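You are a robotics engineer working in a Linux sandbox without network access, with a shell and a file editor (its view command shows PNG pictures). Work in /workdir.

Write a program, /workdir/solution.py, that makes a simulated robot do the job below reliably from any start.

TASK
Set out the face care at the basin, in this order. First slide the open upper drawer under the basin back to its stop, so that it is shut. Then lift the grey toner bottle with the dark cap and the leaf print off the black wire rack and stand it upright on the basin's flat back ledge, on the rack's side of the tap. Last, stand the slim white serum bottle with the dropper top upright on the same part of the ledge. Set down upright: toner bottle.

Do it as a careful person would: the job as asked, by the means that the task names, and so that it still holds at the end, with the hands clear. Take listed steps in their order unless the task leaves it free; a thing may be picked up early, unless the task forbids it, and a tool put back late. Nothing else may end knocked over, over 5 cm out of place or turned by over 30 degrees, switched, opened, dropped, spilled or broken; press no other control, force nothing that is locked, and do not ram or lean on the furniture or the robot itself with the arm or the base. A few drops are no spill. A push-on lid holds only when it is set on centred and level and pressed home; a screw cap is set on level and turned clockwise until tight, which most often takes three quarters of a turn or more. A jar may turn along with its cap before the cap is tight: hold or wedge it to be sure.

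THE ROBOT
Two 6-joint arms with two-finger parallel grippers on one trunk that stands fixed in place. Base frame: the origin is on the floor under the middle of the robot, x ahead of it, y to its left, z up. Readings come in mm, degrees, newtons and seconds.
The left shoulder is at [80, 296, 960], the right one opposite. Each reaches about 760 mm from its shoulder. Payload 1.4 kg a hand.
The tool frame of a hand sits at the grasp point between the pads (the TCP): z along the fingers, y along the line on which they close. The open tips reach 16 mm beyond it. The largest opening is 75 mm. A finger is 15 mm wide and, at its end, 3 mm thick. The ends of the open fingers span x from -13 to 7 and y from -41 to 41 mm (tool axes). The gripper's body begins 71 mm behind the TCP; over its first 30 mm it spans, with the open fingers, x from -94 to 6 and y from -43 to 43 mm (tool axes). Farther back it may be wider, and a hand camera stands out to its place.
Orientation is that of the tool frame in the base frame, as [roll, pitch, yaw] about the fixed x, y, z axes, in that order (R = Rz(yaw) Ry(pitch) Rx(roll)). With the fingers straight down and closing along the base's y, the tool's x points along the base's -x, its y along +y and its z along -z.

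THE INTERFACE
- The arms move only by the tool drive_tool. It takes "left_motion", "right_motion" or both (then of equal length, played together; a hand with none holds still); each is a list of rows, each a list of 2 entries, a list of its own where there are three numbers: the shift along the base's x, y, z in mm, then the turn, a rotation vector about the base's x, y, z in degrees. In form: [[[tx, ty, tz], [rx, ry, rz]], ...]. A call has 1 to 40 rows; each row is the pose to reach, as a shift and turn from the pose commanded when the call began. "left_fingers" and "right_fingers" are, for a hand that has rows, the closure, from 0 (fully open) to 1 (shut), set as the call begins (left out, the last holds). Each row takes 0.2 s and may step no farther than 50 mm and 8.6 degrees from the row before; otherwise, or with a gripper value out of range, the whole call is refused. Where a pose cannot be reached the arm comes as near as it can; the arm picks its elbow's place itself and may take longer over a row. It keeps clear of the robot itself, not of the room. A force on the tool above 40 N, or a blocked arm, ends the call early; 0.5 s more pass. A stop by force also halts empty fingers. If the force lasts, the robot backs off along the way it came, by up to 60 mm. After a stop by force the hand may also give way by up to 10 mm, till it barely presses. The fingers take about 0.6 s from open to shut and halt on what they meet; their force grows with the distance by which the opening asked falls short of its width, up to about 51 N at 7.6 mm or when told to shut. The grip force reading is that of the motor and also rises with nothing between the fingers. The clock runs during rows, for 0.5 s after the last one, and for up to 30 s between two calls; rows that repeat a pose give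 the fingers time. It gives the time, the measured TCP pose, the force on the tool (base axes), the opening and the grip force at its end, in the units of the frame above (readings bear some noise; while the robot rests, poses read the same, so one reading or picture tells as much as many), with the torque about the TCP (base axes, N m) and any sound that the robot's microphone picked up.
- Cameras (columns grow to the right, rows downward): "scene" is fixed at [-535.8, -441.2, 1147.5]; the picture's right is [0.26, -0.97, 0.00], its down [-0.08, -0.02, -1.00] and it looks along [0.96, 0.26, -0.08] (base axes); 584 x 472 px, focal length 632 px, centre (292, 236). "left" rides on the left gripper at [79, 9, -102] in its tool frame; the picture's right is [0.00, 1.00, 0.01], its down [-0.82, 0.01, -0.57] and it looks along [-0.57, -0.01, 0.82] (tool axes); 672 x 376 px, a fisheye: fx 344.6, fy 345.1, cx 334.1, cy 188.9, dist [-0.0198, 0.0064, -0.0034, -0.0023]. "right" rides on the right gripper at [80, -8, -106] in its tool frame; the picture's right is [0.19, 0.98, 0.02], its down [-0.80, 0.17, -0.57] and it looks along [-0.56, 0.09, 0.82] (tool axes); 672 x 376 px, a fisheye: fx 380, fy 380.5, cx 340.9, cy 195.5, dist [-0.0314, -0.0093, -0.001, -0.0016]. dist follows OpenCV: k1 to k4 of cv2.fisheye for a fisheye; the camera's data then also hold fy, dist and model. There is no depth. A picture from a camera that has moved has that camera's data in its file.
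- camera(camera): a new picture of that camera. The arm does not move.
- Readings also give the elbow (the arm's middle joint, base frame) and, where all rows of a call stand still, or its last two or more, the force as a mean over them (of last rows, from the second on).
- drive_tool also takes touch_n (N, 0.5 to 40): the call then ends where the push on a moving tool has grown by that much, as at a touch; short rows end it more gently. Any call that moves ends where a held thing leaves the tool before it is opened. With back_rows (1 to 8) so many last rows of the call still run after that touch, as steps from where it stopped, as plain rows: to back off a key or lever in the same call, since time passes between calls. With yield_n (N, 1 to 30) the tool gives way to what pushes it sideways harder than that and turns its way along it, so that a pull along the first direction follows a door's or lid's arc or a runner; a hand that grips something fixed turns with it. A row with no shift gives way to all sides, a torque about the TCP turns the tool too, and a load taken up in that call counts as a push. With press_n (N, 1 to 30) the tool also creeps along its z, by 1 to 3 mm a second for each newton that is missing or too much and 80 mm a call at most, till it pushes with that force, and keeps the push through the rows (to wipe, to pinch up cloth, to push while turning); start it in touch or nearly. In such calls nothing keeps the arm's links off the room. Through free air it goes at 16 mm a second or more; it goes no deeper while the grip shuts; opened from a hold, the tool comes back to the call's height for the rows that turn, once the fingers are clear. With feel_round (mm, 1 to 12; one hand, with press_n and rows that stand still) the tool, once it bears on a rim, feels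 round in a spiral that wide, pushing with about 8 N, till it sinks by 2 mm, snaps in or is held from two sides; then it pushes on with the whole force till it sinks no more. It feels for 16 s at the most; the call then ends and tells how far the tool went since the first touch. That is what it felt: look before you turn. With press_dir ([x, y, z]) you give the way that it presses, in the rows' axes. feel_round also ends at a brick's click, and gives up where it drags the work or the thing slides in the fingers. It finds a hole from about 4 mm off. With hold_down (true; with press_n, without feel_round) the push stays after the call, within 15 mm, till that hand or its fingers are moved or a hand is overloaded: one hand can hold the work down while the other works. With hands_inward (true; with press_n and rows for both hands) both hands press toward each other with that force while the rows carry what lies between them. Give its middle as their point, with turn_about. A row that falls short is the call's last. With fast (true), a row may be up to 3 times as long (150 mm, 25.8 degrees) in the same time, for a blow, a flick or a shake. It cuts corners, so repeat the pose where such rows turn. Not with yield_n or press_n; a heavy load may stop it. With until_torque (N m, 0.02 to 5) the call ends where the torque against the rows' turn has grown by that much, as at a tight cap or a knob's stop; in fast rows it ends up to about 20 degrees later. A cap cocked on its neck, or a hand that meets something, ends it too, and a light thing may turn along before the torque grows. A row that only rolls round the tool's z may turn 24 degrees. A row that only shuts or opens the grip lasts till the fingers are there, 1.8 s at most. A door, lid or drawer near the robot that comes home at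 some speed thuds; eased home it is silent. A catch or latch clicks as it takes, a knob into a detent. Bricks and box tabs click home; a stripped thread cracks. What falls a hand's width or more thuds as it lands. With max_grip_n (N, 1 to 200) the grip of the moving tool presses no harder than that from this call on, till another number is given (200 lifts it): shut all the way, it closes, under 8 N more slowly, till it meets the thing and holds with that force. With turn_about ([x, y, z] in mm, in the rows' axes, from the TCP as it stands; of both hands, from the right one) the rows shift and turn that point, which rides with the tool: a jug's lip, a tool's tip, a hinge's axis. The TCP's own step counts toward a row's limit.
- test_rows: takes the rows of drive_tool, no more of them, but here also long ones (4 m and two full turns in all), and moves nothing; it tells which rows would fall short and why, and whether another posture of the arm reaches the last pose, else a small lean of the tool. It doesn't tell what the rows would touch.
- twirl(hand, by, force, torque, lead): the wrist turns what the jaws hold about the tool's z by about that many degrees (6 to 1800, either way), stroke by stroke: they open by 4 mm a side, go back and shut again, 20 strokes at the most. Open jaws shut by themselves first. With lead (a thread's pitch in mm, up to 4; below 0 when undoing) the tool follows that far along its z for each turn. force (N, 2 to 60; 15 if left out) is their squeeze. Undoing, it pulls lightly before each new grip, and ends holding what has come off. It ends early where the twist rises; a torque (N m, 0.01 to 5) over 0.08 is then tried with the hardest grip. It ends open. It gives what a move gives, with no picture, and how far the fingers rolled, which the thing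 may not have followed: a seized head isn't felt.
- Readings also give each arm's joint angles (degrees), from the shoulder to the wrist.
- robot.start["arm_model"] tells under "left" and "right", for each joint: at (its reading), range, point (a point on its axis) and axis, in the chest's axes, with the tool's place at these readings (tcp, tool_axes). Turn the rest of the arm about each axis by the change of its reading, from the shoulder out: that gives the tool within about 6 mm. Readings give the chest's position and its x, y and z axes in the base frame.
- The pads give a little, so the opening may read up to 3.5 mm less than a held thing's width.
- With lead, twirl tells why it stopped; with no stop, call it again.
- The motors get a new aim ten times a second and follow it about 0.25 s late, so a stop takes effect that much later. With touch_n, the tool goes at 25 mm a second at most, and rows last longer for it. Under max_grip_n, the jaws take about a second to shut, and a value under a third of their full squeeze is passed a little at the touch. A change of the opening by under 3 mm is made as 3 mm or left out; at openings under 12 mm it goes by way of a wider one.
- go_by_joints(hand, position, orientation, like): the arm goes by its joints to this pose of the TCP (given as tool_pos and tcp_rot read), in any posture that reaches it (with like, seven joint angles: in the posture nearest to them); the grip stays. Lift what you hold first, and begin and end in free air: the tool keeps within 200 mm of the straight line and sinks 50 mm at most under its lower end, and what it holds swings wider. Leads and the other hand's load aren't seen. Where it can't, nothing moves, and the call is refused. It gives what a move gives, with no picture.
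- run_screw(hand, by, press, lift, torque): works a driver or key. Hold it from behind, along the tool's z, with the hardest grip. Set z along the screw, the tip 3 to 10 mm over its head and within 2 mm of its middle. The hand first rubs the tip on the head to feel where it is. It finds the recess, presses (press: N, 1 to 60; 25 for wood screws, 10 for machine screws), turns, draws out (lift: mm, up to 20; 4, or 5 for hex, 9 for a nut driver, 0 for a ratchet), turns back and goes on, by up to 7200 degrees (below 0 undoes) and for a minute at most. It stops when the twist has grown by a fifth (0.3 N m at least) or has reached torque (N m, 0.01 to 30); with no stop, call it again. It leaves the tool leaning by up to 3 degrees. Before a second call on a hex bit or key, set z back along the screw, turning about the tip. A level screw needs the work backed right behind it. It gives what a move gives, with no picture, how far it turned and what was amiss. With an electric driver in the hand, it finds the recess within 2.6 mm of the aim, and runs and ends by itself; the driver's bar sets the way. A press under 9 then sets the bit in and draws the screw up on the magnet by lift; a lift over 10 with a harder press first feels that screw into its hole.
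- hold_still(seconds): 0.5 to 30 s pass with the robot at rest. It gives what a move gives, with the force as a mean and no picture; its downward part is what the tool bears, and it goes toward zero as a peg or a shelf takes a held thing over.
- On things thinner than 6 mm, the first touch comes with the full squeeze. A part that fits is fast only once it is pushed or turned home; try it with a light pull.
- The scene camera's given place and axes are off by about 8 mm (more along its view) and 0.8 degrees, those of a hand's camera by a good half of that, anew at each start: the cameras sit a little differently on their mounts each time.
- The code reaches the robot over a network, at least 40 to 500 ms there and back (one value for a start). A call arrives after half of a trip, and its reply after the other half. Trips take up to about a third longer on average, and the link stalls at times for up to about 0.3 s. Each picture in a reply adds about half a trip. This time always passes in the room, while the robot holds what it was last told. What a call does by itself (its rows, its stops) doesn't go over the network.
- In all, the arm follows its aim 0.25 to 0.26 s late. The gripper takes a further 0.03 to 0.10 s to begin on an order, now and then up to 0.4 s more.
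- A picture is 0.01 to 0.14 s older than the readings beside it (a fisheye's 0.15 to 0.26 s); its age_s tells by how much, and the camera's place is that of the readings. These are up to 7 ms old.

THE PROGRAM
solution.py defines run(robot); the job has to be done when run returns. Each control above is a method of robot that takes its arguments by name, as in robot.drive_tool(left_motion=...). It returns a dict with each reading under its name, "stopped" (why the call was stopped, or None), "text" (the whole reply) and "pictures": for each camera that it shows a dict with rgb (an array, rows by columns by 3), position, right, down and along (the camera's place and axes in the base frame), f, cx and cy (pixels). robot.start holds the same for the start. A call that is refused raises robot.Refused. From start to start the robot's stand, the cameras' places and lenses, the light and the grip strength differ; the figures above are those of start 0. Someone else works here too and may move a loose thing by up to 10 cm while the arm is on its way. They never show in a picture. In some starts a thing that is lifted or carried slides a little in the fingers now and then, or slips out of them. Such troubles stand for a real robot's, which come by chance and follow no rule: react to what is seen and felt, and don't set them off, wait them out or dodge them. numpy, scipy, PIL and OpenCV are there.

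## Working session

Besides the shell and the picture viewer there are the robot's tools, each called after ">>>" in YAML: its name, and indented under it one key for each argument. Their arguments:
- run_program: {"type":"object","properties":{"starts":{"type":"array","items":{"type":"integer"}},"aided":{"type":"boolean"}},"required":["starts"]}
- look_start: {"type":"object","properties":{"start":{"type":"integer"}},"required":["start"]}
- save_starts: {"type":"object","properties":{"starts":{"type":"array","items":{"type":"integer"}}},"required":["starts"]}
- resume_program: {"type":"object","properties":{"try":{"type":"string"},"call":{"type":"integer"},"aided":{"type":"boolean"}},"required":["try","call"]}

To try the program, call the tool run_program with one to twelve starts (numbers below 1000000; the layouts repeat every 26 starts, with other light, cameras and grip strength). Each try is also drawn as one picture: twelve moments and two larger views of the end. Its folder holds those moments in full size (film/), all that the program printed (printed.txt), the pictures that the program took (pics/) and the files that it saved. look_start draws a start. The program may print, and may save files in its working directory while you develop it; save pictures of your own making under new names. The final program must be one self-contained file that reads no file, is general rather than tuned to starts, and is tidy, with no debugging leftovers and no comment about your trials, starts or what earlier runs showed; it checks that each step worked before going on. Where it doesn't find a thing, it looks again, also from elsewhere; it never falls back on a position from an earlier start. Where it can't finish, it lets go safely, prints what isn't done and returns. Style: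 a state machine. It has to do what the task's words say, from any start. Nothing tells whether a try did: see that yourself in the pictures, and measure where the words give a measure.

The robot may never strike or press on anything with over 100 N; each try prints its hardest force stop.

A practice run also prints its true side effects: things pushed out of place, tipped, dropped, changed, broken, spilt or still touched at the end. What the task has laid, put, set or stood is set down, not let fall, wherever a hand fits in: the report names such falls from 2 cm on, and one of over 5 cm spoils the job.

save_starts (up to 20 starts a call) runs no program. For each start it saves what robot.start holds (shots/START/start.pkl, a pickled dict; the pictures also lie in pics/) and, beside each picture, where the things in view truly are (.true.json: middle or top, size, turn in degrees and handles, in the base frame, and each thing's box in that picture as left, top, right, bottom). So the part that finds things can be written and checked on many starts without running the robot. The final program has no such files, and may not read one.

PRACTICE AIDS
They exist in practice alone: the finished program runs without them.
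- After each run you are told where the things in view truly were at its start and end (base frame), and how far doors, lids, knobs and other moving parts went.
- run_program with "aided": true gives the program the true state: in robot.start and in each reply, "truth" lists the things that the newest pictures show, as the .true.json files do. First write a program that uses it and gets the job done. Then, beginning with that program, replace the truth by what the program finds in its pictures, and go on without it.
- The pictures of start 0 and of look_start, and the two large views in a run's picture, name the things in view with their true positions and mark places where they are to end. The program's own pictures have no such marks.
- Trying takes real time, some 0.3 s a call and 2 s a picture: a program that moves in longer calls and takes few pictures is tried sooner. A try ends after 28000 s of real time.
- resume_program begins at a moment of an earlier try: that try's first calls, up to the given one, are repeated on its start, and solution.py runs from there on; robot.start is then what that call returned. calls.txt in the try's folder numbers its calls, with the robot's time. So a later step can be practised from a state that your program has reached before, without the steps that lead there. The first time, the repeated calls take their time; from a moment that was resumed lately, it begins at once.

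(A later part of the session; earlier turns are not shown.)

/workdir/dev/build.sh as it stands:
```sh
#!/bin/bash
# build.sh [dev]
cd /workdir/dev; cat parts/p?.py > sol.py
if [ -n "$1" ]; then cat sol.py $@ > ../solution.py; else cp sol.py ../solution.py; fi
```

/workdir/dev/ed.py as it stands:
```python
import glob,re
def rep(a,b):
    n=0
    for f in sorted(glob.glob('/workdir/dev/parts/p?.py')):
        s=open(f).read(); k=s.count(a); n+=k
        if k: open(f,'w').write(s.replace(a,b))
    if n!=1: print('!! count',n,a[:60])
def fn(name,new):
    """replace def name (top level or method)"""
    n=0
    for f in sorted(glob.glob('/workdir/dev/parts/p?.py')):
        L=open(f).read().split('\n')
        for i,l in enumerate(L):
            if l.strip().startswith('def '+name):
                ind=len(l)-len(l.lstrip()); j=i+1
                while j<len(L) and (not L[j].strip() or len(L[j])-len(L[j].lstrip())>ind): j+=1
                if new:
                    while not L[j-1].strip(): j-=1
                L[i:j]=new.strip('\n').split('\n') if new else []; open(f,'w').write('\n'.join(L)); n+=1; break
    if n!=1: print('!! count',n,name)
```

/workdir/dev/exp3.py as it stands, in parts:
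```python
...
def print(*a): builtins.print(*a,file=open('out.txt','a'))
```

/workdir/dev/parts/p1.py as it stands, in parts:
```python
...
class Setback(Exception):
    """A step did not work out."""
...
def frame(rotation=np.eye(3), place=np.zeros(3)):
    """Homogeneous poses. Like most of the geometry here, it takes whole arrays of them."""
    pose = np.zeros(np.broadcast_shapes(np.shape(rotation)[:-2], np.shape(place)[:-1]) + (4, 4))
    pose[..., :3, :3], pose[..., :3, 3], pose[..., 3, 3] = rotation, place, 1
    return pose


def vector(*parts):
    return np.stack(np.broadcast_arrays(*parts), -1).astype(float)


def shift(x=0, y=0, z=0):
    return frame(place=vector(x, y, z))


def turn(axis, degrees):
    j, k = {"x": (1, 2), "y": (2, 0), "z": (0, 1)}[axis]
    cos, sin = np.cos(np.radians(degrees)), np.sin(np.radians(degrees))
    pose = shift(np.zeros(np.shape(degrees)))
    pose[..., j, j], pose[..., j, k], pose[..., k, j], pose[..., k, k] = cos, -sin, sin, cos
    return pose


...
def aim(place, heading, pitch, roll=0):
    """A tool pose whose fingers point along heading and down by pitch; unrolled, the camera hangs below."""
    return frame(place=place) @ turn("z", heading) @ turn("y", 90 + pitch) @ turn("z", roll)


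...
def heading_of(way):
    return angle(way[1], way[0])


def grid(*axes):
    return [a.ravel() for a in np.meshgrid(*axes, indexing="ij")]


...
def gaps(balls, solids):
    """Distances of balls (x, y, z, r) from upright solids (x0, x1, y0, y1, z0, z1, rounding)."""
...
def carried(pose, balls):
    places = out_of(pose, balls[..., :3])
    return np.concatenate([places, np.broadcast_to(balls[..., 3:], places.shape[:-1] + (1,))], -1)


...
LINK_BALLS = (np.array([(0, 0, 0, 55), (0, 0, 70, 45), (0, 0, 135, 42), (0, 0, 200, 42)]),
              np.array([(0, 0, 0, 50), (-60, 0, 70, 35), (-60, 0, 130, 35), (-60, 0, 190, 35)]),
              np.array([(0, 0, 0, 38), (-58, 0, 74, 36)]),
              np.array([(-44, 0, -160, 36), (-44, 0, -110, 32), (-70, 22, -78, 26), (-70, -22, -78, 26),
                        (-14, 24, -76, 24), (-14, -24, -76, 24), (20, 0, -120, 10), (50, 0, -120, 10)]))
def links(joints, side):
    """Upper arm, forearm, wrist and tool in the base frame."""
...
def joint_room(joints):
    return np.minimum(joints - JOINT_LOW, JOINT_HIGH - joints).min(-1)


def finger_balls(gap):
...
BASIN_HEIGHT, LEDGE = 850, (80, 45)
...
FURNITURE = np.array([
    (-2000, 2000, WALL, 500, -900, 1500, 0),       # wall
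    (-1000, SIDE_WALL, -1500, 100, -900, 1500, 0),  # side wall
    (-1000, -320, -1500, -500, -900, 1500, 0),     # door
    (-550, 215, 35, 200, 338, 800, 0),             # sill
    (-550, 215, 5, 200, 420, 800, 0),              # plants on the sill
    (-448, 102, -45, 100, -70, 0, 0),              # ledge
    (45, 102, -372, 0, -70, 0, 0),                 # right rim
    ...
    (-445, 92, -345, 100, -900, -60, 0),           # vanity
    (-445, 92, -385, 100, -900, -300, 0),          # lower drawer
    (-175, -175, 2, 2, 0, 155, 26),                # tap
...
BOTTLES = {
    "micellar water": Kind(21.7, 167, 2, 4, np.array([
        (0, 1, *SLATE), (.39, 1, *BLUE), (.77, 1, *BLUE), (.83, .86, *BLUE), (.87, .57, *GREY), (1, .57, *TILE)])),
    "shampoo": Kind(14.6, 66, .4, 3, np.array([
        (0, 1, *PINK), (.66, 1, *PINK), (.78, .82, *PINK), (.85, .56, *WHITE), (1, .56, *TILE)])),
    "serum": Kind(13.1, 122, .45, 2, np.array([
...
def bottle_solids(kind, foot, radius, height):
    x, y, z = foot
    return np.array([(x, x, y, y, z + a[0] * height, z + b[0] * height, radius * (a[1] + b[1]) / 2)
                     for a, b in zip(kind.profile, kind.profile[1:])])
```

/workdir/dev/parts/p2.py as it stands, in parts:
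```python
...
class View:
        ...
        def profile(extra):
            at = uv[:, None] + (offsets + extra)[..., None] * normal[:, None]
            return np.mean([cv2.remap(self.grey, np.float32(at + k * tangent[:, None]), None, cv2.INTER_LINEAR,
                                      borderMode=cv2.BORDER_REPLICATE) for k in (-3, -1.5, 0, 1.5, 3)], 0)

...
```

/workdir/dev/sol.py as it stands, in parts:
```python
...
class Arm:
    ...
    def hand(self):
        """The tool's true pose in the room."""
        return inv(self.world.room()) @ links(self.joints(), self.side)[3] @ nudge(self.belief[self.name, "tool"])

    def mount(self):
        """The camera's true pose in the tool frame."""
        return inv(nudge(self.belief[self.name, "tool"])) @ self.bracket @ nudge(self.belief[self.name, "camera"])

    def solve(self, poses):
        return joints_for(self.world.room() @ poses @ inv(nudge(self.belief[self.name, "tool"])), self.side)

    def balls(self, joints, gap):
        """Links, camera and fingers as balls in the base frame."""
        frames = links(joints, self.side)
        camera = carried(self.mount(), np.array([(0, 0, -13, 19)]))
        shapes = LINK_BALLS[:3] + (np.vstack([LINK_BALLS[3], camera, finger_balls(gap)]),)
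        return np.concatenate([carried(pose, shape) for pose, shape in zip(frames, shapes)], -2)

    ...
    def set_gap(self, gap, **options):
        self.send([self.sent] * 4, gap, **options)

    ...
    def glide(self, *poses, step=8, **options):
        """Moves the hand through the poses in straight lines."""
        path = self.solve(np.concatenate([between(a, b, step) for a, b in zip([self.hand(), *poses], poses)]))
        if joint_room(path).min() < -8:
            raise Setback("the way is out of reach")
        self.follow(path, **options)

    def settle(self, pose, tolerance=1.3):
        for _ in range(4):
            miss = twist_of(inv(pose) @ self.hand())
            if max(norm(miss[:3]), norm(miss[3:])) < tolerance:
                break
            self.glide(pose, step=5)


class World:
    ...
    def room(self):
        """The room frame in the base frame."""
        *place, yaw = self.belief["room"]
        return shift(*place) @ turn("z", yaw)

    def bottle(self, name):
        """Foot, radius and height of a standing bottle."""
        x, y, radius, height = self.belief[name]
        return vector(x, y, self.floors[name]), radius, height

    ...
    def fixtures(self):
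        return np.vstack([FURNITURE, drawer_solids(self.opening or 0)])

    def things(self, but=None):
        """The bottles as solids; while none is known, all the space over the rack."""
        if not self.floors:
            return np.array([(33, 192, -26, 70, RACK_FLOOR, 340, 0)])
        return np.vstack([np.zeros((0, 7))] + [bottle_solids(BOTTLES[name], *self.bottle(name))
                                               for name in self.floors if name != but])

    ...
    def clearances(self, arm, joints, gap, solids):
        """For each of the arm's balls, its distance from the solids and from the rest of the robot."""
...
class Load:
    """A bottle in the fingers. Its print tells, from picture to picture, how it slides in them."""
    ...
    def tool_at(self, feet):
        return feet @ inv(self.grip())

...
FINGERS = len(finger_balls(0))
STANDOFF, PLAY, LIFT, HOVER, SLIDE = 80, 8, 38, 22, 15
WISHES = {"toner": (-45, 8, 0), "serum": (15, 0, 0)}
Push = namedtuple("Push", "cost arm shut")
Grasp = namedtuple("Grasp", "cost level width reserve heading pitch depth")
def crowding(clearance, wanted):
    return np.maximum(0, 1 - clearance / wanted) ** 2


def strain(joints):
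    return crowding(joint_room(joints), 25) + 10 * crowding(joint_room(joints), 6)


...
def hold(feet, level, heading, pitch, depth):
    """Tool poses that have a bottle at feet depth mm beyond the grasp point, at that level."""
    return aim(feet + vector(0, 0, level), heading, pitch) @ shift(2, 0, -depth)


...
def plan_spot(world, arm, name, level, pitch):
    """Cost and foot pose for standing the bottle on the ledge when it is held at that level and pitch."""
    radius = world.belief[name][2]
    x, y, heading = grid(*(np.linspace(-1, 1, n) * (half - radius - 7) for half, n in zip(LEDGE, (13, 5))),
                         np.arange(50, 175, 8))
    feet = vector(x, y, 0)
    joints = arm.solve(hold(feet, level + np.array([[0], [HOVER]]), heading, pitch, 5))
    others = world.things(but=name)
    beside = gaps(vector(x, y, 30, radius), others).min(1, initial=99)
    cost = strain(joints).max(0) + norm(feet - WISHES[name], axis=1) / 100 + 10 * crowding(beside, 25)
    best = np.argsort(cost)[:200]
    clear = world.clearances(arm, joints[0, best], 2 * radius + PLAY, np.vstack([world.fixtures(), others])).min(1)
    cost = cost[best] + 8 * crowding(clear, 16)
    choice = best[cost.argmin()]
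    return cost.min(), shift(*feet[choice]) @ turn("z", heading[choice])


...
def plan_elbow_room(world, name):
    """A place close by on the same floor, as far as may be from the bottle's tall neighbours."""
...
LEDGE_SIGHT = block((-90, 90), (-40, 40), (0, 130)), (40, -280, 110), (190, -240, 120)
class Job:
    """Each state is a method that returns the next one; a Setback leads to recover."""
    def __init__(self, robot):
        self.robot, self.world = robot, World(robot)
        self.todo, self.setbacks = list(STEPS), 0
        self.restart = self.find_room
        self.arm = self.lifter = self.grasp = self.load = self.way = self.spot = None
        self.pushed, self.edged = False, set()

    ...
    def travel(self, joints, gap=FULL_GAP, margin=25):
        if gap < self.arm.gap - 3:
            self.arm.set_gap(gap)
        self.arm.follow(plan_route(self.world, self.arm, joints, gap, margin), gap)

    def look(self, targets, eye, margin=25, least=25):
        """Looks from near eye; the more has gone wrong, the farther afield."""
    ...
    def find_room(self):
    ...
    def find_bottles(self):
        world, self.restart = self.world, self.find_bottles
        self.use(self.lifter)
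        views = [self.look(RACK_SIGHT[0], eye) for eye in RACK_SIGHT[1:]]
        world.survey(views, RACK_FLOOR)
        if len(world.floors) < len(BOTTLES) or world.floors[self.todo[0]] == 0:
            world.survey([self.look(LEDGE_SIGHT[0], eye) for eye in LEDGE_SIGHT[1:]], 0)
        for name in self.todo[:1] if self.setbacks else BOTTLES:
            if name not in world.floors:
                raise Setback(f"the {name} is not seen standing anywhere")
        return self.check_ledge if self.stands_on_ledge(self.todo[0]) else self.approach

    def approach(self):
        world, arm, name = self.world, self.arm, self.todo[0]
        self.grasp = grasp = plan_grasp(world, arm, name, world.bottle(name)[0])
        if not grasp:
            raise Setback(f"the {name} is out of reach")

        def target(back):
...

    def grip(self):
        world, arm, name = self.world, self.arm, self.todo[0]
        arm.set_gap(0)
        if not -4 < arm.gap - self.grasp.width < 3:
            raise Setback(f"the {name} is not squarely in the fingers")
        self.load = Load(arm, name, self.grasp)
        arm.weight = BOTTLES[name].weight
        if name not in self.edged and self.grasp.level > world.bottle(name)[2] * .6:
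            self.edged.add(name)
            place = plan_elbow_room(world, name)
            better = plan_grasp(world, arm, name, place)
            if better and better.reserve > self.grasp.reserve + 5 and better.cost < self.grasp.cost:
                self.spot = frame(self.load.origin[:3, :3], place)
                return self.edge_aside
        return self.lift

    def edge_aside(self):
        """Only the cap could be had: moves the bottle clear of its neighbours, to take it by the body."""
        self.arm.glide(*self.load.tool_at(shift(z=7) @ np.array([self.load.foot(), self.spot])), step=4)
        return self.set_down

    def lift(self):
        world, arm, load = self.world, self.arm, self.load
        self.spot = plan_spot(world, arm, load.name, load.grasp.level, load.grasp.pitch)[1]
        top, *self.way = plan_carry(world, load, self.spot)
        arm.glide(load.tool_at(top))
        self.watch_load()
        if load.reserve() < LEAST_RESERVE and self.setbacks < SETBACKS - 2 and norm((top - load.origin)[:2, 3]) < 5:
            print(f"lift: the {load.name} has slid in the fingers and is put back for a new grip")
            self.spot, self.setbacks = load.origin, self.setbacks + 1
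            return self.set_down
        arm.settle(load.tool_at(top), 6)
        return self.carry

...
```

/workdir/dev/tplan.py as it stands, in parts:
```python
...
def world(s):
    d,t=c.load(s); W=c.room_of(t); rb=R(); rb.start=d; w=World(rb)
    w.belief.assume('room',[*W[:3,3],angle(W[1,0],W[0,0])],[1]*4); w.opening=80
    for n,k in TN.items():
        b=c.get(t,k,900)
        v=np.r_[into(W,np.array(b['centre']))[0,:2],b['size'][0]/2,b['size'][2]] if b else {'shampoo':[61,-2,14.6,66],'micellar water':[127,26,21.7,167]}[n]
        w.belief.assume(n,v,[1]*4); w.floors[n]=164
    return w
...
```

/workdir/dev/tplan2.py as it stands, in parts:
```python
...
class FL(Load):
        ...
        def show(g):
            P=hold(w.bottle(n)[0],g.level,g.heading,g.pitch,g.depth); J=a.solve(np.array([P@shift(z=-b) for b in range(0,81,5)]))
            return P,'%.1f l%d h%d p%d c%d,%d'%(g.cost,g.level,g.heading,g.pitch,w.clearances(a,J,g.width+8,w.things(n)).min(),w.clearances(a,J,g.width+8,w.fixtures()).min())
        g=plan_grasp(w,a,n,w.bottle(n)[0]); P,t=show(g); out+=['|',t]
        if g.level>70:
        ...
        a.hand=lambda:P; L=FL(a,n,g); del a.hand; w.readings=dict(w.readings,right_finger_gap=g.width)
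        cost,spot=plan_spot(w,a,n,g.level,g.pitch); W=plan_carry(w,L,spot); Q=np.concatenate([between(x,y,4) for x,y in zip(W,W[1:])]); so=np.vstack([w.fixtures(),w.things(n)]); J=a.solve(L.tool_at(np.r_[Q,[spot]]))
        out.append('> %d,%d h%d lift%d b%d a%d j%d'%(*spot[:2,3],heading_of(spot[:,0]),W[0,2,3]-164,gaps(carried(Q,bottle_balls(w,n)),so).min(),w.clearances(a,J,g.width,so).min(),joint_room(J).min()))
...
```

```bash
cd /workdir/dev && python - <<'E'
from tplan import *
w=world(1); w.opening=0; a=w.arms[0]
w.belief.mean[w.belief.slots['toner'][:2]]=(-44,9); w.floors['toner']=0
print(a.mount()[:3,3],carried(a.mount(),np.array([(0,0,-13,19)])))
for p in range(0,43,6):
    c_,s=plan_spot(w,a,'serum',44,p); P=hold(s[:3,3],44,heading_of(s[:,0]),p,5); J=a.solve(P)[None]; cl=w.clearances(a,J,34,w.fixtures())[0]
    print(p,round(c_,1),s[:2,3],heading_of(s[:,0]).round(),cl.min().round(),cl.argmin(),carried(inv(w.room()),a.balls(J,34))[0,2+cl.argmin()])
E
```

```text
[  81.  -11. -106.] [[  89.  -11. -116.   19.]]
0 0.6 [30. 12.] 146.0 15.0 16 [136. -46. -47.  19.]
6 0.2 [ 30. -12.] 146.0 15.0 11 [105. -36. 120.  26.]
12 0.4 [ 40. -12.] 130.0 14.0 11 [100. -49. 128.  26.]
18 2.7 [ 20. -24.] 138.0 7.0 11 [ 78. -47. 134.  26.]
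24 1.0 [ 20. -12.] 82.0 11.0 16 [  10. -160.   10.   19.]
30 0.2 [ 20. -24.] 82.0 16.0 11 [ 36. -65. 144.  26.]
36 0.3 [ 10. -24.] 50.0 17.0 11 [  9. -59. 148.  26.]
42 3.6 [ 10. -24.] 50.0 6.0 11 [ 16. -51. 150.  26.]
```

```bash
cd /workdir/dev && cat > probe.py <<'E'


def run(robot):
    job = Job(robot); job.find_room(); w, arm = job.world, job.arm; out = []
    job.look(*LEDGE_SIGHT[:2]); job.look(*LEDGE_SIGHT[::2])
    def down(top, first, step):
        arm.settle(top, 2); z0 = arm.hand()[2, 3]
        for d in range(first, 130, step):
            arm.glide(shift(z=z0 - top[2, 3] - d) @ top, step=4, insist=0)
            if d - (z0 - arm.hand()[2, 3]) > 9: break
        h = arm.hand(); arm.glide(top); return h
    job.travel(arm.solve(aim(vector(0, -100, 50), 90, 70)), 0)
    for x in (-90, -45, 0, 30, 60):
        row = []
        for y in (-55, -80, -105, -130, -165):
            h = down(aim(vector(x, y, 12), 90, 70) @ shift(z=-16), 16, 8)
            row.append((h @ shift(4, 0, 16))[:3, 3].round().astype(int).tolist())
        out.append(row)
    for p in (0, 12, 24):
        top = aim(vector(72, -190, 32), 90, p) @ shift(-89, 11, 116)
        job.travel(arm.solve(top), 0, 10)
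        h = down(top, 10, 4)
        out.append([p, carried(h @ arm.mount(), np.array([(0, 0, -13, 19), (0, 0, 0, 0)]))[:, :3].round(1).tolist()])
    print(*out, sep='\n')
E
./build.sh probe.py
```

```text
(no output)
```

>>> run_program:
  starts: [0]
  aided: true

```text
start 0: the program crashed; ended at 34 s after 11 calls; force stops 0; side effects: none; picture: runs/009_start0/film.png
truly, at the start (base frame, mm): upper vanity drawer middle [488.0, -54.0, 599.0], slid to 80.0 (shut 0.0, open 290.0); face toner bottle middle [536.0, -504.0, 1071.0], turned -159.0 degrees; basin ledge top [573.0, -417.0, 847.0], turned -139.0 degrees; face serum bottle middle [443.0, -533.0, 1073.0], turned -152.0 degrees; pothos vine middle [362.0, -546.0, 834.0], turned to 0.0 degrees (shut -25.0, open 25.0); travel shampoo bottle middle [525.0, -455.0, 1045.0], turned -129.0 degrees; basin plug middle [606.0, -192.0, 785.0], slid to -0.0 (shut 0.0, open 18.0); self tan tube middle [288.0, -398.0, 625.0], turned -164.0 degrees; hair oil bottle pump middle [221.0, -498.0, 707.0], slid to -0.0 (shut 0.0, open 14.0); micellar water bottle middle [493.0, -524.0, 1096.0], turned -159.0 degrees; basin mixer collar middle [706.0, -303.0, 959.0], turned to 90.0 degrees (shut 0.0, open 90.0); face toner bottle middle [226.0, -315.0, 621.0], turned -169.0 degrees; pothos vine middle [364.0, -546.0, 1102.0], turned to 0.0 degrees (shut -25.0, open 25.0); basin tap lever middle [708.0, -300.0, 986.0], turned to -0.0 degrees (shut 0.0, open 25.0); hair mask jar middle [190.0, -377.0, 604.0], turned -169.0 degrees; mascara middle [262.0, -467.0, 600.0], turned -139.0 degrees
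truly, at the end (base frame, mm): upper vanity drawer middle [488.0, -54.0, 599.0], slid to 80.0 (shut 0.0, open 290.0); face toner bottle middle [536.0, -504.0, 1071.0], turned -159.0 degrees; basin ledge top [573.0, -417.0, 847.0], turned -139.0 degrees; face serum bottle middle [443.0, -533.0, 1073.0], turned -152.0 degrees; travel shampoo bottle middle [525.0, -455.0, 1045.0], turned -129.0 degrees; basin plug middle [606.0, -192.0, 785.0], slid to -0.0 (shut 0.0, open 18.0); basin mixer collar middle [706.0, -303.0, 959.0], turned to 90.0 degrees (shut 0.0, open 90.0); basin tap lever middle [708.0, -300.0, 986.0], turned to -0.0 degrees (shut 0.0, open 25.0); pothos vine middle [362.0, -546.0, 834.0], turned to 0.0 degrees (shut -25.0, open 25.0); micellar water bottle middle [493.0, -524.0, 1096.0], turned -159.0 degrees; pothos vine middle [364.0, -546.0, 1102.0], turned to 0.0 degrees (shut -25.0, open 25.0); self tan tube middle [288.0, -398.0, 625.0], turned -164.0 degrees; hair oil bottle pump middle [221.0, -498.0, 707.0], slid to -0.0 (shut 0.0, open 14.0); sea shell middle [662.0, -446.0, 1229.0], turned -178.0 degrees; oak door middle [268.0, 580.0, 995.0], turned to 9.0 degrees (shut 0.0, open 100.0); mascara middle [262.0, -467.0, 600.0], turned -139.0 degrees
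truly, parts that move: upper vanity drawer slides from 0 (shut) to 290 (open) mm: 80 at the start, 80 to 80 on the way, 80 at the end; pothos vine turns from -25 (shut) to 25 (open) degrees: 0 at the start, 0 to 0 on the way, 0 at the end; basin plug slides from 0 (shut) to 18 (open) mm: -0 at the start, -0 to -0 on the way, -0 at the end; hair oil bottle pump slides from 0 (shut) to 14 (open) mm: -0 at the start, -0 to -0 on the way, -0 at the end; basin mixer collar turns from 0 (shut) to 90 (open) degrees: 90 at the start, 90 to 90 on the way, 90 at the end; pothos vine turns from -25 (shut) to 25 (open) degrees: 0 at the start, 0 to 0 on the way, 0 at the end; basin tap lever turns from 0 (shut) to 25 (open) degrees: -0 at the start, -0 to -0 on the way, -0 at the end; pothos vine turns from -25 (shut) to 25 (open) degrees: -0 at the start, -0 to -0 on the way, -0 at the end
Traceback (most recent call last):
  File "solution.py", line 1354, in run
    h = down(aim(vector(x, y, 12), 90, 70) @ shift(z=-16), 16, 8)
  File "solution.py", line 1345, in down
    arm.settle(top, 2); z0 = arm.hand()[2, 3]
    ~~~~~~~~~~^^^^^^^^
  File "solution.py", line 692, in settle
    self.glide(pose, step=5)
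    ~~~~~~~~~~^^^^^^^^^^^^^^
  File "solution.py", line 684, in glide
    raise Setback("the way is out of reach")
<run_path>.Setback: the way is out of reach
```

```bash
cd /workdir/dev && wc -l parts/*.py && python - <<'E'
from tplan import *
w=world(0); a=w.arms[0]
for h in (45,60,75,90):
  print(h,[int(min(joint_room(a.solve(aim(vector(x,y,z),h,p)@shift(z=-16))) for x in(-90,60) for y in(-55,-165) for z in(-60,12))) for p in (45,55,60,70)],[int(joint_room(a.solve(aim(vector(72,-190,32),h,p)@shift(-89,11,116)))) for p in(0,12,24)])
E
```

```text
  368 parts/p1.py
  205 parts/p2.py
  322 parts/p3.py
  187 parts/p4.py
  256 parts/p5.py
 1338 total
45 [-34, -27, -26, -24] [-61, 9, 22]
60 [-14, -15, -16, -19] [3, 14, 26]
75 [31, 18, 8, -14] [18, 26, 35]
90 [38, 36, 27, -10] [20, 39, 47]
```

```bash
cd /workdir/dev && sed -i 's/90, 70)/90, 58)/' probe.py && ./build.sh probe.py
```

```text
(no output)
```

>>> run_program:
  starts: [0]
  aided: true

```text
start 0: the program ran to its end; ended at 369 s after 233 calls; force stops 0; side effects: none; picture: runs/010_start0/film.png
truly, at the start (base frame, mm): upper vanity drawer middle [488.0, -54.0, 599.0], slid to 80.0 (shut 0.0, open 290.0); face toner bottle middle [536.0, -504.0, 1071.0], turned -159.0 degrees; basin ledge top [573.0, -417.0, 847.0], turned -139.0 degrees; face serum bottle middle [443.0, -533.0, 1073.0], turned -152.0 degrees; pothos vine middle [362.0, -546.0, 834.0], turned to 0.0 degrees (shut -25.0, open 25.0); travel shampoo bottle middle [525.0, -455.0, 1045.0], turned -129.0 degrees; basin plug middle [606.0, -192.0, 785.0], slid to -0.0 (shut 0.0, open 18.0); self tan tube middle [288.0, -398.0, 625.0], turned -164.0 degrees; hair oil bottle pump middle [221.0, -498.0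, 707.0], slid to -0.0 (shut 0.0, open 14.0); micellar water bottle middle [493.0, -524.0, 1096.0], turned -159.0 degrees; basin mixer collar middle [706.0, -303.0, 959.0], turned to 90.0 degrees (shut 0.0, open 90.0); face toner bottle middle [226.0, -315.0, 621.0], turned -169.0 degrees; pothos vine middle [364.0, -546.0, 1102.0], turned to 0.0 degrees (shut -25.0, open 25.0); basin tap lever middle [708.0, -300.0, 986.0], turned to -0.0 degrees (shut 0.0, open 25.0); hair mask jar middle [190.0, -377.0, 604.0], turned -169.0 degrees; mascara middle [262.0, -467.0, 600.0], turned -139.0 degrees
truly, at the end (base frame, mm): upper vanity drawer middle [488.0, -54.0, 599.0], slid to 80.0 (shut 0.0, open 290.0); face toner bottle middle [536.0, -504.0, 1071.0], turned -159.0 degrees; basin ledge top [573.0, -417.0, 847.0], turned -139.0 degrees; face serum bottle middle [443.0, -533.0, 1073.0], turned -152.0 degrees; travel shampoo bottle middle [525.0, -455.0, 1045.0], turned -129.0 degrees; pothos vine middle [362.0, -546.0, 834.0], turned to 0.0 degrees (shut -25.0, open 25.0); micellar water bottle middle [493.0, -524.0, 1096.0], turned -159.0 degrees; basin mixer collar middle [706.0, -303.0, 959.0], turned to 90.0 degrees (shut 0.0, open 90.0); basin tap lever middle [708.0, -300.0, 986.0], turned to -0.0 degrees (shut 0.0, open 25.0); pothos vine middle [364.0, -546.0, 1102.0], turned to 0.0 degrees (shut -25.0, open 25.0); sea shell middle [662.0, -446.0, 1229.0], turned -178.0 degrees; votive candle middle [548.0, -565.0, 1241.0], turned 176.0 degrees; oak door middle [268.0, 580.0, 995.0], turned to 9.0 degrees (shut 0.0, open 100.0); potted fern middle [659.0, -552.0, 1314.0], turned -112.0 degrees; marble tumbler middle [754.0, -400.0, 1267.0], turned -150.0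 degrees
truly, parts that move: upper vanity drawer slides from 0 (shut) to 290 (open) mm: 80 at the start, 80 to 80 on the way, 80 at the end; pothos vine turns from -25 (shut) to 25 (open) degrees: 0 at the start, 0 to 0 on the way, 0 at the end; basin plug slides from 0 (shut) to 18 (open) mm: -0 at the start, -0 to -0 on the way, -0 at the end; hair oil bottle pump slides from 0 (shut) to 14 (open) mm: -0 at the start, -0 to -0 on the way, -0 at the end; basin mixer collar turns from 0 (shut) to 90 (open) degrees: 90 at the start, 90 to 90 on the way, 90 at the end; pothos vine turns from -25 (shut) to 25 (open) degrees: 0 at the start, 0 to 0 on the way, 0 at the end; basin tap lever turns from 0 (shut) to 25 (open) degrees: -0 at the start, -0 to -0 on the way, -0 at the end; pothos vine turns from -25 (shut) to 25 (open) degrees: -0 at the start, -0 to -0 on the way, -0 at the end
[[-90, -58, 4], [-91, -84, -11], [-92, -108, -71], [-93, -131, -75], [-94, -165, -76]]
[[-44, -57, 3], [-47, -84, -13], [-46, -106, -69], [-46, -132, -75], [-50, -164, -76]]
[[0, -56, 3], [-3, -83, -12], [-1, -108, -58], [0, -132, -63], [-2, -168, -65]]
[[30, -57, 3], [28, -81, -1], [26, -104, -19], [20, -127, -43], [17, -162, -50]]
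[[59, -56, 3], [60, -81, 3], [59, -108, 4], [60, -133, 3], [59, -167, 4]]
[0, [[62.0, -192.5, 14.6], [60.8, -182.1, 22.3]]]
[12, [[64.0, -193.5, 14.7], [62.6, -181.6, 19.9]]]
[24, [[65.5, -196.5, 14.1], [64.1, -183.8, 16.5]]]
```

```bash
cd /workdir/dev && python - <<'E'
from ed import *
s=open('parts/p1.py').read(); i=s.index('    (-448, 102, -45, 100, -70, 0, 0), '); j=s.index('    (-445, 92, -385, 100, -900, -300, 0)')
s=s[:i]+'''    (-448, 102, -74, 100, -70, 0, 0),              # ledge
    (38, 102, -372, 0, -70, 0, 0),                 # right rim
    (-448, -280, -372, 0, -70, 0, 0),              # left rim
    (-448, 102, -372, -280, -70, 0, 0),            # front rim
    (-448, 102, -96, 0, -70, -14, 0),              # the bowl's slopes
    (16, 102, -372, 0, -70, -20, 0),
    (-15, 102, -372, 0, -70, -56, 0),
    (-445, 92, -345, 100, -900, -70, 0),           # vanity
'''+s[j:]
open('parts/p1.py','w').write(s)
rep('(0, 0, -13, 19)','(0, 0, -13, 16)')
rep('''    best = np.argsort(cost)[:200]
    clear = world.clearances(arm, joints[0, best], 2 * radius + PLAY, np.vstack([world.fixtures(), others])).min(1)
    cost = cost[best] + 8 * crowding(clear, 16)
''','''    rough = gaps(carried(poses, arm.hand_balls()), FURNITURE).min((0, 2, 3))
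    best = np.argsort(cost + 8 * crowding(rough, 16))[:40]
    clear = world.clearances(arm, joints[:, best], 2 * radius + PLAY, np.vstack([FURNITURE, others])).min((0, 2))
    cost = cost[best] + 8 * crowding(clear, 16)
''')
rep('''    joints = arm.solve(hold(feet, level + np.array([[0], [HOVER]]), heading, pitch, 5))
''','''    poses = hold(feet, level + np.array([[0], [HOVER + 5]]), heading, pitch, 5)
    joints = arm.solve(poses)
''')
fn('balls(','''
    def hand_balls(self):
        return np.vstack([LINK_BALLS[3], carried(self.mount(), np.array([(0, 0, -13, 16)]))])

    def balls(self, joints, gap):
        """Links, camera and fingers as balls in the base frame."""
        shapes = LINK_BALLS[:3] + (np.vstack([self.hand_balls(), finger_balls(gap)]),)
        return np.concatenate([carried(pose, shape) for pose, shape in zip(links(joints, self.side), shapes)], -2)
''')
rep('''{"toner": (-45, 8, 0), "serum": (15, 0, 0)}''','''{"toner": (-50, 0, 0), "serum": (15, 0, 0)}''')
E
./build.sh; export OMP_NUM_THREADS=1; time (python tplan2.py $(seq 0 2 25) & python tplan2.py $(seq 1 2 25); wait) | sort -n
```

```text
0 | 4.6 l108 h74 p-3 c5,9 [-20   0] 0.2 l48 h86 p21 c10,11 > -52,0 h82 lift46 b7 a17 j30 | 0.9 l44 h65 p18 c7,6 > 10,-12 h74 lift51 b14 a12 j26
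1 | 6.5 l110 h74 p-3 c2,9 [-20   0] 0.1 l49 h80 p21 c10,8 > -53,0 h74 lift45 b7 a10 j27 | 2.4 l44 h86 p12 c2,9 > 19,0 h66 lift59 b11 a6 j21
2 | 5.5 l107 h71 p-3 c2,13 [-20   0] 0.6 l47 h80 p9 c9,12 > -52,0 h90 lift47 b6 a15 j18 | 1.7 l44 h65 p18 c3,7 > 9,-12 h74 lift49 b12 a8 j21
3 | 6.7 l107 h80 p-6 c1,16 [-20   2] 2.1 l47 h89 p0 c5,8 > 53,-18 h130 lift45 b6 a15 j18 | 4.6 l44 h71 p12 c2,7 > -60,-25 h106 lift45 b12 a6 j11
4 | 7.0 l108 h80 p-6 c1,16 [-20   2] 2.0 l48 h89 p0 c5,9 > 53,-18 h130 lift46 b7 a15 j22 | 6.1 l82 h77 p12 c10,15 > -40,-25 h106 lift45 b16 a15 j8
5 | 5.7 l107 h74 p-3 c1,9 [-20   0] 0.3 l46 h80 p24 c10,10 > -53,0 h74 lift48 b7 a13 j31 | 1.6 l44 h89 p12 c5,9 > 9,-12 h74 lift52 b12 a8 j28
6 | 5.0 l111 h77 p-3 c3,15 [-18   2] 0.5 l50 h83 p9 c8,14 > -44,0 h90 lift44 b6 a10 j19 | 1.2 l44 h74 p12 c6,7 > 50,-25 h122 lift53 b11 a10 j29
7 | 5.2 l106 h74 p-3 c2,10 [-18   0] 0.3 l46 h80 p24 c9,9 > -52,0 h82 lift48 b7 a12 j20 | 1.4 l44 h68 p18 c8,6 > 9,-12 h74 lift56 b17 a12 j26
8 | 7.9 l109 h83 p-6 c0,17 [-20   0] 1.7 l48 h89 p0 c5,10 > 52,-17 h130 lift46 b6 a13 j16 | 4.2 l44 h71 p12 c1,8 > -30,-25 h90 lift48 b10 a6 j14
9 | 26.3 l66 h95 p-9 c-12,16 > 53,-18 h138 lift39 b0 a-8 j8 | 11.4 l82 h86 p12 c5,13 > -10,-25 h122 lift38 b13 a2 j8
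10 | 7.6 l110 h77 p-6 c0,10 [-18   2] 0.7 l49 h86 p12 c4,13 > -53,0 h98 lift44 b6 a11 j19 | 2.0 l44 h77 p9 c4,7 > 10,-12 h74 lift54 b13 a10 j11
11 | 6.2 l104 h77 p0 c0,10 [-20   0] 0.3 l44 h83 p24 c7,8 > -52,0 h90 lift44 b7 a16 j22 | 1.5 l44 h71 p18 c5,6 > 19,-12 h74 lift54 b15 a10 j20
12 | 6.1 l104 h71 p-3 c1,9 [-20   0] 0.1 l44 h80 p21 c8,7 > -52,0 h82 lift51 b7 a10 j22 | 3.9 l44 h68 p18 c0,8 > 9,-12 h74 lift53 b11 a6 j25
13 | 6.0 l107 h71 p-3 c1,14 [-20   0] 0.3 l47 h86 p12 c7,11 > -52,0 h98 lift45 b6 a14 j17 | 2.1 l44 h74 p15 c3,6 > 9,-12 h74 lift51 b13 a8 j22
14 | 6.2 l107 h83 p-6 c2,16 [-18   0] 1.2 l46 h92 p6 c3,11 > -43,-17 h90 lift46 b7 a10 j10 | 1.7 l44 h74 p0 c7,7 > 39,-24 h138 lift51 b17 a11 j25
15 | 6.2 l107 h77 p-3 c0,9 [-20   0] 0.2 l47 h83 p21 c8,11 > -53,0 h82 lift47 b7 a15 j29 | 4.2 l44 h77 p15 c0,8 > 9,-12 h74 lift63 b10 a5 j21
16 | 6.7 l106 h80 p3 c0,11 [-20   2] 0.7 l46 h89 p12 c7,10 > -44,0 h98 lift45 b6 a14 j18 | 2.6 l44 h77 p12 c3,8 > 59,-24 h122 lift48 b10 a7 j17
17 | 10.4 l106 h89 p-6 c-2,18 [-22   2] 3.1 l46 h92 p0 c3,7 > 53,-18 h130 lift41 b6 a12 j6 | 5.2 l44 h86 p12 c3,9 > -50,-25 h106 lift49 b11 a6 j14
18 | 5.6 l111 h74 p-6 c2,14 [-20   0] 0.3 l50 h89 p12 c7,15 > -52,0 h98 lift44 b6 a12 j17 | 5.4 l44 h86 p12 c-1,9 > 9,-24 h74 lift57 b9 a4 j17
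19 | 28.9 l63 h92 p-12 c-15,9 > 52,-17 h138 lift42 b-3 a-9 j6 | 20.3 l83 h89 p12 c1,8 > -10,-25 h130 lift31 b7 a-1 j12
20 | 5.3 l50 h65 p18 c-2,7 > -53,0 h82 lift34 b4 a4 j25 | 3.0 l44 h74 p18 c2,7 > 9,-12 h74 lift65 b12 a7 j23
21 | 5.0 l110 h86 p0 c3,16 [-22   0] 0.4 l49 h95 p12 c8,13 > -53,0 h106 lift45 b7 a13 j23 | 2.6 l44 h89 p0 c4,7 > 49,-24 h138 lift53 b11 a8 j17
22 | 6.6 l110 h80 p-3 c1,11 [-20   2] 0.2 l49 h86 p21 c8,13 > -53,0 h82 lift43 b6 a17 j25 | 1.2 l44 h83 p18 c5,9 > 10,-12 h74 lift57 b13 a8 j18
23 | 5.1 l105 h68 p-6 c3,8 [-18   0] 0.4 l45 h77 p21 c9,9 > -52,0 h90 lift50 b7 a14 j22 | 0.7 l44 h65 p18 c7,6 > 19,-12 h66 lift57 b14 a11 j26
24 | 3.2 l44 h71 p21 c0,9 > -53,0 h82 lift46 b7 a6 j25 | 2.9 l44 h83 p15 c1,8 > 9,-12 h74 lift57 b10 a6 j16
25 | 5.8 l109 h71 p-6 c2,9 [-22   2] 0.2 l48 h86 p21 c8,12 > -53,0 h74 lift44 b7 a16 j30 | 3.7 l44 h68 p18 c0,8 > 19,-12 h66 lift60 b10 a6 j25
real	0m59.965s
user	1m54.472s
sys	0m4.359s
```

```bash
cd /workdir/dev && python - <<'E'
from ed import *
fn('plan_grasp(','''
def plan_grasp(world, arm, name, foot, aside=None):
    """The grasp, on the body or on the cap, that keeps clearest of the neighbours.

    Unless the bottle is only to be moved aside, the grasp should also bear a slide and suit the ledge.
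    """
    kind, (_, _, radius, height) = BOTTLES[name], world.belief[name]
    borders, widths = kind.profile[:, 0] * height, kind.profile[:, 1] * 2 * radius
    heading, pitch, depth = grid(np.arange(44, 180, 3), np.arange(-18, 43, 3), (3, 9))
    pitches, grasps = np.arange(-18, 43, 6), []
    onward = shift(z=LIFT) if aside is None else shift(*aside - foot + Z * SKIM)
    for row, level in ((0, max(44, borders[1] - 34)), (0, borders[1] - 18), (kind.neck, borders[kind.neck] + 10.5)):
        reserve = borders[row + 1] - level + 9
        poses = hold(foot, level, heading, pitch, depth)
        joints = arm.solve(np.array([poses, poses @ shift(z=-15), poses @ shift(z=-35), onward @ poses]))
        cost = strain(joints).max(0) + strain(arm.solve(poses @ shift(z=-STANDOFF))).clip(0, 4) / 4
        cost += (2 * depth / widths[row]) ** 2 + abs(pitch - 20) / 80
        if aside is None:
            cost += np.interp(pitch, pitches, [plan_spot(world, arm, name, level, each)[0] for each in pitches])
            cost += 12 * crowding(reserve, 42)
        best = np.argsort(cost)[:600]
        cost, joints = cost[best], joints[:, best].reshape(-1, 6)
        for solids, weight in ((world.fixtures(), 8), (world.things(but=name), 2.5)):
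            clear = world.clearances(arm, joints, widths[row] + PLAY, solids)
            clear[:, :-FINGERS] /= 2
            cost += weight * crowding(clear.min(1).reshape(4, -1).min(0), 7)
        i = best[cost.argmin()]
        grasps.append(Grasp(cost.min() if joint_room(arm.solve(poses[i])) > 0 else np.inf,
                            level, widths[row], reserve, heading[i], pitch[i], depth[i]))
    return min(grasps)
''')
rep('STANDOFF, PLAY, LIFT, HOVER, SLIDE = 80, 8, 38, 22, 15','STANDOFF, PLAY, SKIM, LIFT, HOVER, SLIDE = 80, 8, 7, 38, 22, 15')
rep('''else self.approach

    def approach(self):
        world, arm, name = self.world, self.arm, self.todo[0]
        self.grasp = grasp = plan_grasp(world, arm, name, world.bottle(name)[0])
        if not grasp:
            raise Setback(f"the {name} is out of reach")
''','''else self.choose_grasp

    def choose_grasp(self):
        """A bottle that is hemmed in is first moved a little aside, if it can then be taken more safely."""
        world, arm, name = self.world, self.arm, self.todo[0]
        foot = world.bottle(name)[0]
        self.grasp, self.aside = plan_grasp(world, arm, name, foot), None
        if self.grasp.cost > 2 and name not in self.edged:
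            aside = plan_elbow_room(world, name)
            first, second = plan_grasp(world, arm, name, foot, aside), plan_grasp(world, arm, name, aside)
            if first.cost + second.cost + 1 < self.grasp.cost:
                self.grasp, self.aside = first, aside
        if self.grasp.cost == np.inf:
            raise Setback(f"the {name} is out of reach")
        return self.approach

    def approach(self):
        world, arm, name, grasp = self.world, self.arm, self.todo[0], self.grasp
''')
fn('grip(self):','''
    def grip(self):
        arm, name = self.arm, self.todo[0]
        arm.set_gap(0)
        if not -4 < arm.gap - self.grasp.width < 3:
            raise Setback(f"the {name} is not squarely in the fingers")
        self.load, arm.weight = Load(arm, name, self.grasp), BOTTLES[name].weight
        return self.lift if self.aside is None else self.edge_aside
''')
fn('edge_aside(','''
    def edge_aside(self):
        load = self.load
        self.edged.add(load.name)
        self.spot = frame(load.origin[:3, :3], self.aside)
        self.arm.glide(*load.tool_at(shift(z=SKIM) @ np.array([load.foot(), self.spot])), step=4)
        return self.set_down
''')
rep('self.arm = self.lifter = self.grasp = self.load','self.arm = self.lifter = self.grasp = self.aside = self.load')
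s=open('tplan2.py').read()
i=s.index("        g=plan_grasp"); j=s.index("        a.hand=")
s=s[:i]+'''        f=w.bottle(n)[0]; g=plan_grasp(w,a,n,f); P,t=show(g); out+=['|',t]
        if g.cost>2:
            pl=plan_elbow_room(w,n); g1=plan_grasp(w,a,n,f,pl); b=plan_grasp(w,a,n,pl)
            if g1.cost+b.cost+1<g.cost:
                out[-1]='(%.1f) '%g.cost+show(g1)[1]; out.append((pl-f)[:2].astype(int)); w.belief.mean[w.belief.slots[n][:2]]=pl[:2]; g=b; P,t=show(g); out.append(t)
'''+s[j:]
open('tplan2.py','w').write(s)
E
./build.sh; export OMP_NUM_THREADS=1; time (python tplan2.py 0 4 8 12 18 20 24 & python tplan2.py 3 9 15 17 19 21 ; wait) | sort -n
```

```text
0 | (4.4) 0.2 l108 h71 p15 c5,8 [-20   0] 0.2 l48 h86 p21 c10,12 > -52,0 h82 lift46 b7 a18 j30 | 0.9 l44 h65 p18 c7,6 > 10,-12 h74 lift51 b14 a12 j26
3 | (6.7) 3.1 l107 h83 p-12 c0,17 [-20   2] 2.0 l47 h89 p0 c5,8 > 53,-18 h130 lift45 b6 a15 j19 | 4.6 l44 h71 p12 c2,7 > -60,-25 h106 lift45 b12 a6 j11
4 | (7.1) 3.9 l108 h83 p-6 c0,12 [-20   2] 1.9 l48 h89 p0 c5,9 > 53,-18 h130 lift46 b7 a15 j22 | 6.1 l82 h77 p12 c10,15 > -40,-25 h106 lift45 b16 a15 j8
8 | (7.8) 3.6 l109 h80 p-12 c0,16 [-20   0] 1.7 l48 h89 p0 c6,10 > 52,-17 h130 lift46 b6 a14 j16 | (4.3) 0.5 l83 h77 p15 c4,16 [ 2 -8] 2.1 l44 h68 p12 c6,7 > -30,-25 h90 lift52 b15 a10 j11
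9 | (24.1) 15.0 l111 h101 p-15 c-8,8 [-20   0] 7.3 l66 h104 p-9 c-1,13 > 53,-18 h138 lift42 b4 a3 j8 | 11.4 l82 h86 p12 c5,13 > -10,-25 h122 lift38 b13 a2 j8
12 | (6.1) 1.7 l104 h65 p9 c1,8 [-20   0] 0.1 l44 h80 p21 c8,7 > -52,0 h82 lift51 b7 a10 j22 | (3.9) 0.5 l82 h71 p21 c4,19 [ 4 -6] 1.4 l44 h68 p15 c6,6 > 9,-12 h74 lift57 b15 a9 j23
15 | (6.0) 0.7 l107 h68 p15 c3,7 [-20   0] 0.2 l47 h83 p21 c8,11 > -53,0 h82 lift47 b7 a16 j29 | (4.2) 0.9 l86 h80 p3 c3,13 [  0 -18] 0.9 l44 h68 p18 c6,6 > 9,-12 h74 lift56 b16 a11 j23
17 | (9.9) 6.0 l106 h89 p-9 c-2,19 [-22   2] 2.8 l46 h92 p0 c3,7 > 53,-18 h130 lift41 b6 a13 j7 | 5.0 l44 h89 p12 c4,9 > -50,-25 h106 lift49 b11 a6 j15
18 | (5.5) 1.9 l111 h71 p-9 c2,8 [-20   0] 0.4 l50 h89 p12 c7,15 > -52,0 h98 lift44 b6 a12 j17 | (4.9) 1.1 l86 h71 p18 c2,23 [ 4 -4] 1.9 l44 h68 p15 c3,6 > 9,-24 h74 lift62 b13 a8 j10
19 | (27.7) 16.6 l107 h101 p-12 c-9,12 [-22   0] 7.4 l63 h101 p-9 c-1,12 > 52,-17 h138 lift40 b5 a5 j5 | 19.6 l83 h89 p12 c1,9 > -10,-25 h130 lift34 b6 a-1 j11
20 | (5.0) 0.4 l111 h71 p15 c4,8 [-20   0] 0.2 l50 h86 p21 c5,10 > -53,0 h82 lift42 b5 a13 j30 | (3.0) 0.3 l82 h71 p18 c5,14 [ -2 -16] 1.5 l44 h68 p18 c6,6 > 9,-12 h74 lift54 b16 a11 j24
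21 | (5.0) 1.1 l110 h83 p0 c3,10 [-22   0] 0.4 l49 h98 p12 c6,14 > -53,0 h106 lift44 b6 a13 j24 | 2.5 l44 h89 p0 c5,7 > 49,-24 h138 lift47 b11 a9 j17
24 | (3.0) 0.1 l104 h77 p18 c7,8 [-18   0] 0.4 l44 h89 p24 c7,8 > -53,0 h82 lift47 b7 a18 j25 | 2.5 l44 h86 p12 c2,9 > 9,-12 h74 lift44 b10 a7 j13
real	0m50.659s
user	1m31.500s
sys	0m2.717s
```

```bash
cd /workdir/dev && python - <<'E'
from ed import *
fn('plan_spot(','''
def rate_spots(world, arm, name, level, pitch, others):
    """Costs and foot poses for standing the bottle on the ledge when it is held at that level and pitch."""
    radius, headings = world.belief[name][2], np.arange(50, 175, 8)
    x, y = grid(*(np.linspace(-1, 1, n) * (half - radius - 7) for half, n in zip(LEDGE, (13, 5))))
    feet = vector(x, y, 0)
    poses = hold(feet[:, None], level + np.array([0, HOVER + 5])[:, None, None], headings, pitch, 5)
    joints = arm.solve(poses)
    beside = gaps(vector(x, y, 30, radius), others).min(1, initial=99)
    cost = strain(joints).max(0) + (norm(feet - WISHES[name], axis=1) / 100 + 8 * crowding(beside, 22))[:, None]
    solids = np.vstack([FURNITURE, others])
    rough = cost + 8 * crowding(gaps(carried(poses, arm.hand_balls()), solids).min((0, 3, 4)), 16)
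    places = np.argsort(rough.min(1))[:20]
    ways = rough[places].argmin(1)
    clear = world.clearances(arm, joints[:, places, ways], 2 * radius + PLAY, solids).min((0, 2))
    return cost[places, ways] + 8 * crowding(clear, 16), frame(place=feet[places]) @ turn("z", headings[ways])


def plan_spot(world, load, later):
    """The foot pose on the ledge that suits the held bottle and leaves a good place for the later ones."""
    name, others = load.name, world.things(but=load.name)
    costs, spots = rate_spots(world, load.arm, name, load.grasp.level, load.grasp.pitch, others)
    for i in np.flatnonzero(costs < costs.min() + 5):
        taken = np.vstack([others, bottle_solids(BOTTLES[name], spots[i, :3, 3], *world.belief[name][2:])])
        for other in set(later) & set(world.floors):
            costs[i] += min(rate_spots(world, load.arm, other, LOWEST_GRIP, 10, taken)[0].min() - 20, 0) / 2
    return spots[costs.argmin()]
''')
rep('''[plan_spot(world, arm, name, level, each)[0] for each in pitches])''','''[rate_spots(world, arm, name, level, p, others)[0].min() for p in pitches])''')
rep('''    pitches, grasps = np.arange(-18, 43, 6), []''','''    pitches, others, grasps = np.arange(-18, 43, 6), world.things(but=name), []''')
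rep('(world.things(but=name), 2.5)','(others, 2.5)')
rep('max(44, borders','max(LOWEST_GRIP, borders')
rep('STANDOFF, PLAY, SKIM, LIFT, HOVER, SLIDE = 80, 8, 7, 38, 22, 15','''STANDOFF = 80           # from where the hand closes in on a bottle
PLAY = 8                # how much wider than the bottle the fingers open
LOWEST_GRIP = 44        # keeps the fingers over the rack's rail
SKIM, LIFT = 7, 38      # how high a bottle is moved within the rack, and out of it
HOVER = 22              # how high it arrives over the ledge
SLIDE = 15              # how far it may sink in the fingers unseen''')
rep("plan_spot(world, arm, load.name, load.grasp.level, load.grasp.pitch)[1]","plan_spot(world, load, self.todo[1:])")
rep("first.cost + second.cost + 1 < self.grasp.cost","first.cost / 2 + second.cost + 1.5 < self.grasp.cost")
s=open('tplan2.py').read().replace("cost,spot=plan_spot(w,a,n,g.level,g.pitch)","spot=plan_spot(w,L,['serum'] if n=='toner' else [])").replace("g1.cost+b.cost+1<","g1.cost/2+b.cost+1.5<")
open('tplan2.py','w').write(s)
E
./build.sh; export OMP_NUM_THREADS=1; time (python tplan2.py 0 4 8 14 18 20  & python tplan2.py 3 9 15 17 19 21 ; wait) | sort -n
```

```text
0 | (4.4) 0.2 l108 h71 p15 c5,8 [-20   0] 0.3 l48 h86 p21 c10,12 > -43,8 h74 lift47 b7 a13 j22 | 0.9 l44 h65 p18 c7,6 > 10,-12 h74 lift51 b14 a12 j26
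3 | (6.7) 3.1 l107 h83 p-12 c0,17 [-20   2] 2.0 l47 h89 p0 c5,8 > 53,-18 h130 lift45 b6 a15 j19 | 4.6 l44 h71 p12 c2,7 > -60,-25 h106 lift45 b12 a6 j11
4 | (7.1) 3.9 l108 h83 p-6 c0,12 [-20   2] 1.9 l48 h89 p0 c5,9 > 53,-18 h130 lift46 b7 a15 j22 | 6.1 l82 h77 p12 c10,15 > -40,-25 h106 lift45 b16 a15 j8
8 | (7.8) 3.6 l109 h80 p-12 c0,16 [-20   0] 1.7 l48 h89 p0 c6,10 > 52,-17 h130 lift46 b6 a14 j16 | (4.3) 0.5 l83 h77 p15 c4,16 [ 2 -8] 2.1 l44 h68 p12 c6,7 > -30,-25 h90 lift52 b15 a10 j11
9 | (24.1) 15.0 l111 h101 p-15 c-8,8 [-20   0] 7.3 l66 h104 p-9 c-1,13 > 53,0 h130 lift45 b5 a4 j5 | 9.1 l44 h86 p12 c6,9 > 9,-25 h138 lift50 b14 a4 j22
14 | (6.2) 2.0 l107 h80 p-12 c3,16 [-18   0] 1.2 l46 h89 p6 c6,11 > -43,-17 h90 lift39 b7 a12 j8 | 1.7 l44 h74 p0 c7,7 > 39,-24 h138 lift51 b17 a11 j25
15 | (6.0) 0.7 l107 h68 p15 c3,7 [-20   0] 0.3 l47 h83 p18 c10,11 > -53,0 h82 lift47 b7 a16 j27 | (4.2) 0.9 l86 h80 p3 c3,13 [  0 -18] 0.9 l44 h68 p18 c6,6 > 9,-12 h74 lift56 b16 a11 j23
17 | (9.9) 6.0 l106 h89 p-9 c-2,19 [-22   2] 2.8 l46 h92 p0 c3,7 > 53,-18 h130 lift41 b6 a13 j7 | 5.0 l44 h89 p12 c4,9 > -50,-25 h106 lift49 b11 a6 j15
18 | (5.5) 1.9 l111 h71 p-9 c2,8 [-20   0] 0.4 l50 h89 p12 c7,15 > -52,0 h98 lift44 b6 a12 j17 | (4.9) 1.1 l86 h71 p18 c2,23 [ 4 -4] 1.9 l44 h68 p18 c3,6 > 0,-24 h82 lift57 b13 a8 j19
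19 | (27.7) 16.6 l107 h101 p-12 c-9,12 [-22   0] 7.4 l63 h101 p-9 c-1,12 > 52,0 h130 lift41 b3 a5 j5 | (14.3) 2.2 l83 h77 p3 c0,28 [ 6 -8] 9.6 l44 h83 p12 c6,8 > 9,-25 h138 lift48 b15 a4 j19
20 | (5.0) 0.4 l111 h71 p15 c4,8 [-20   0] 0.2 l50 h86 p21 c5,10 > -53,0 h82 lift42 b5 a13 j30 | 3.0 l44 h77 p12 c2,8 > 9,0 h74 lift51 b11 a7 j18
21 | (5.0) 1.1 l110 h83 p0 c3,10 [-22   0] 0.4 l49 h98 p12 c6,14 > -53,0 h106 lift44 b6 a13 j24 | 2.5 l44 h89 p0 c5,7 > 49,-24 h138 lift47 b11 a9 j17
real	0m45.952s
user	1m25.991s
sys	0m3.313s
```

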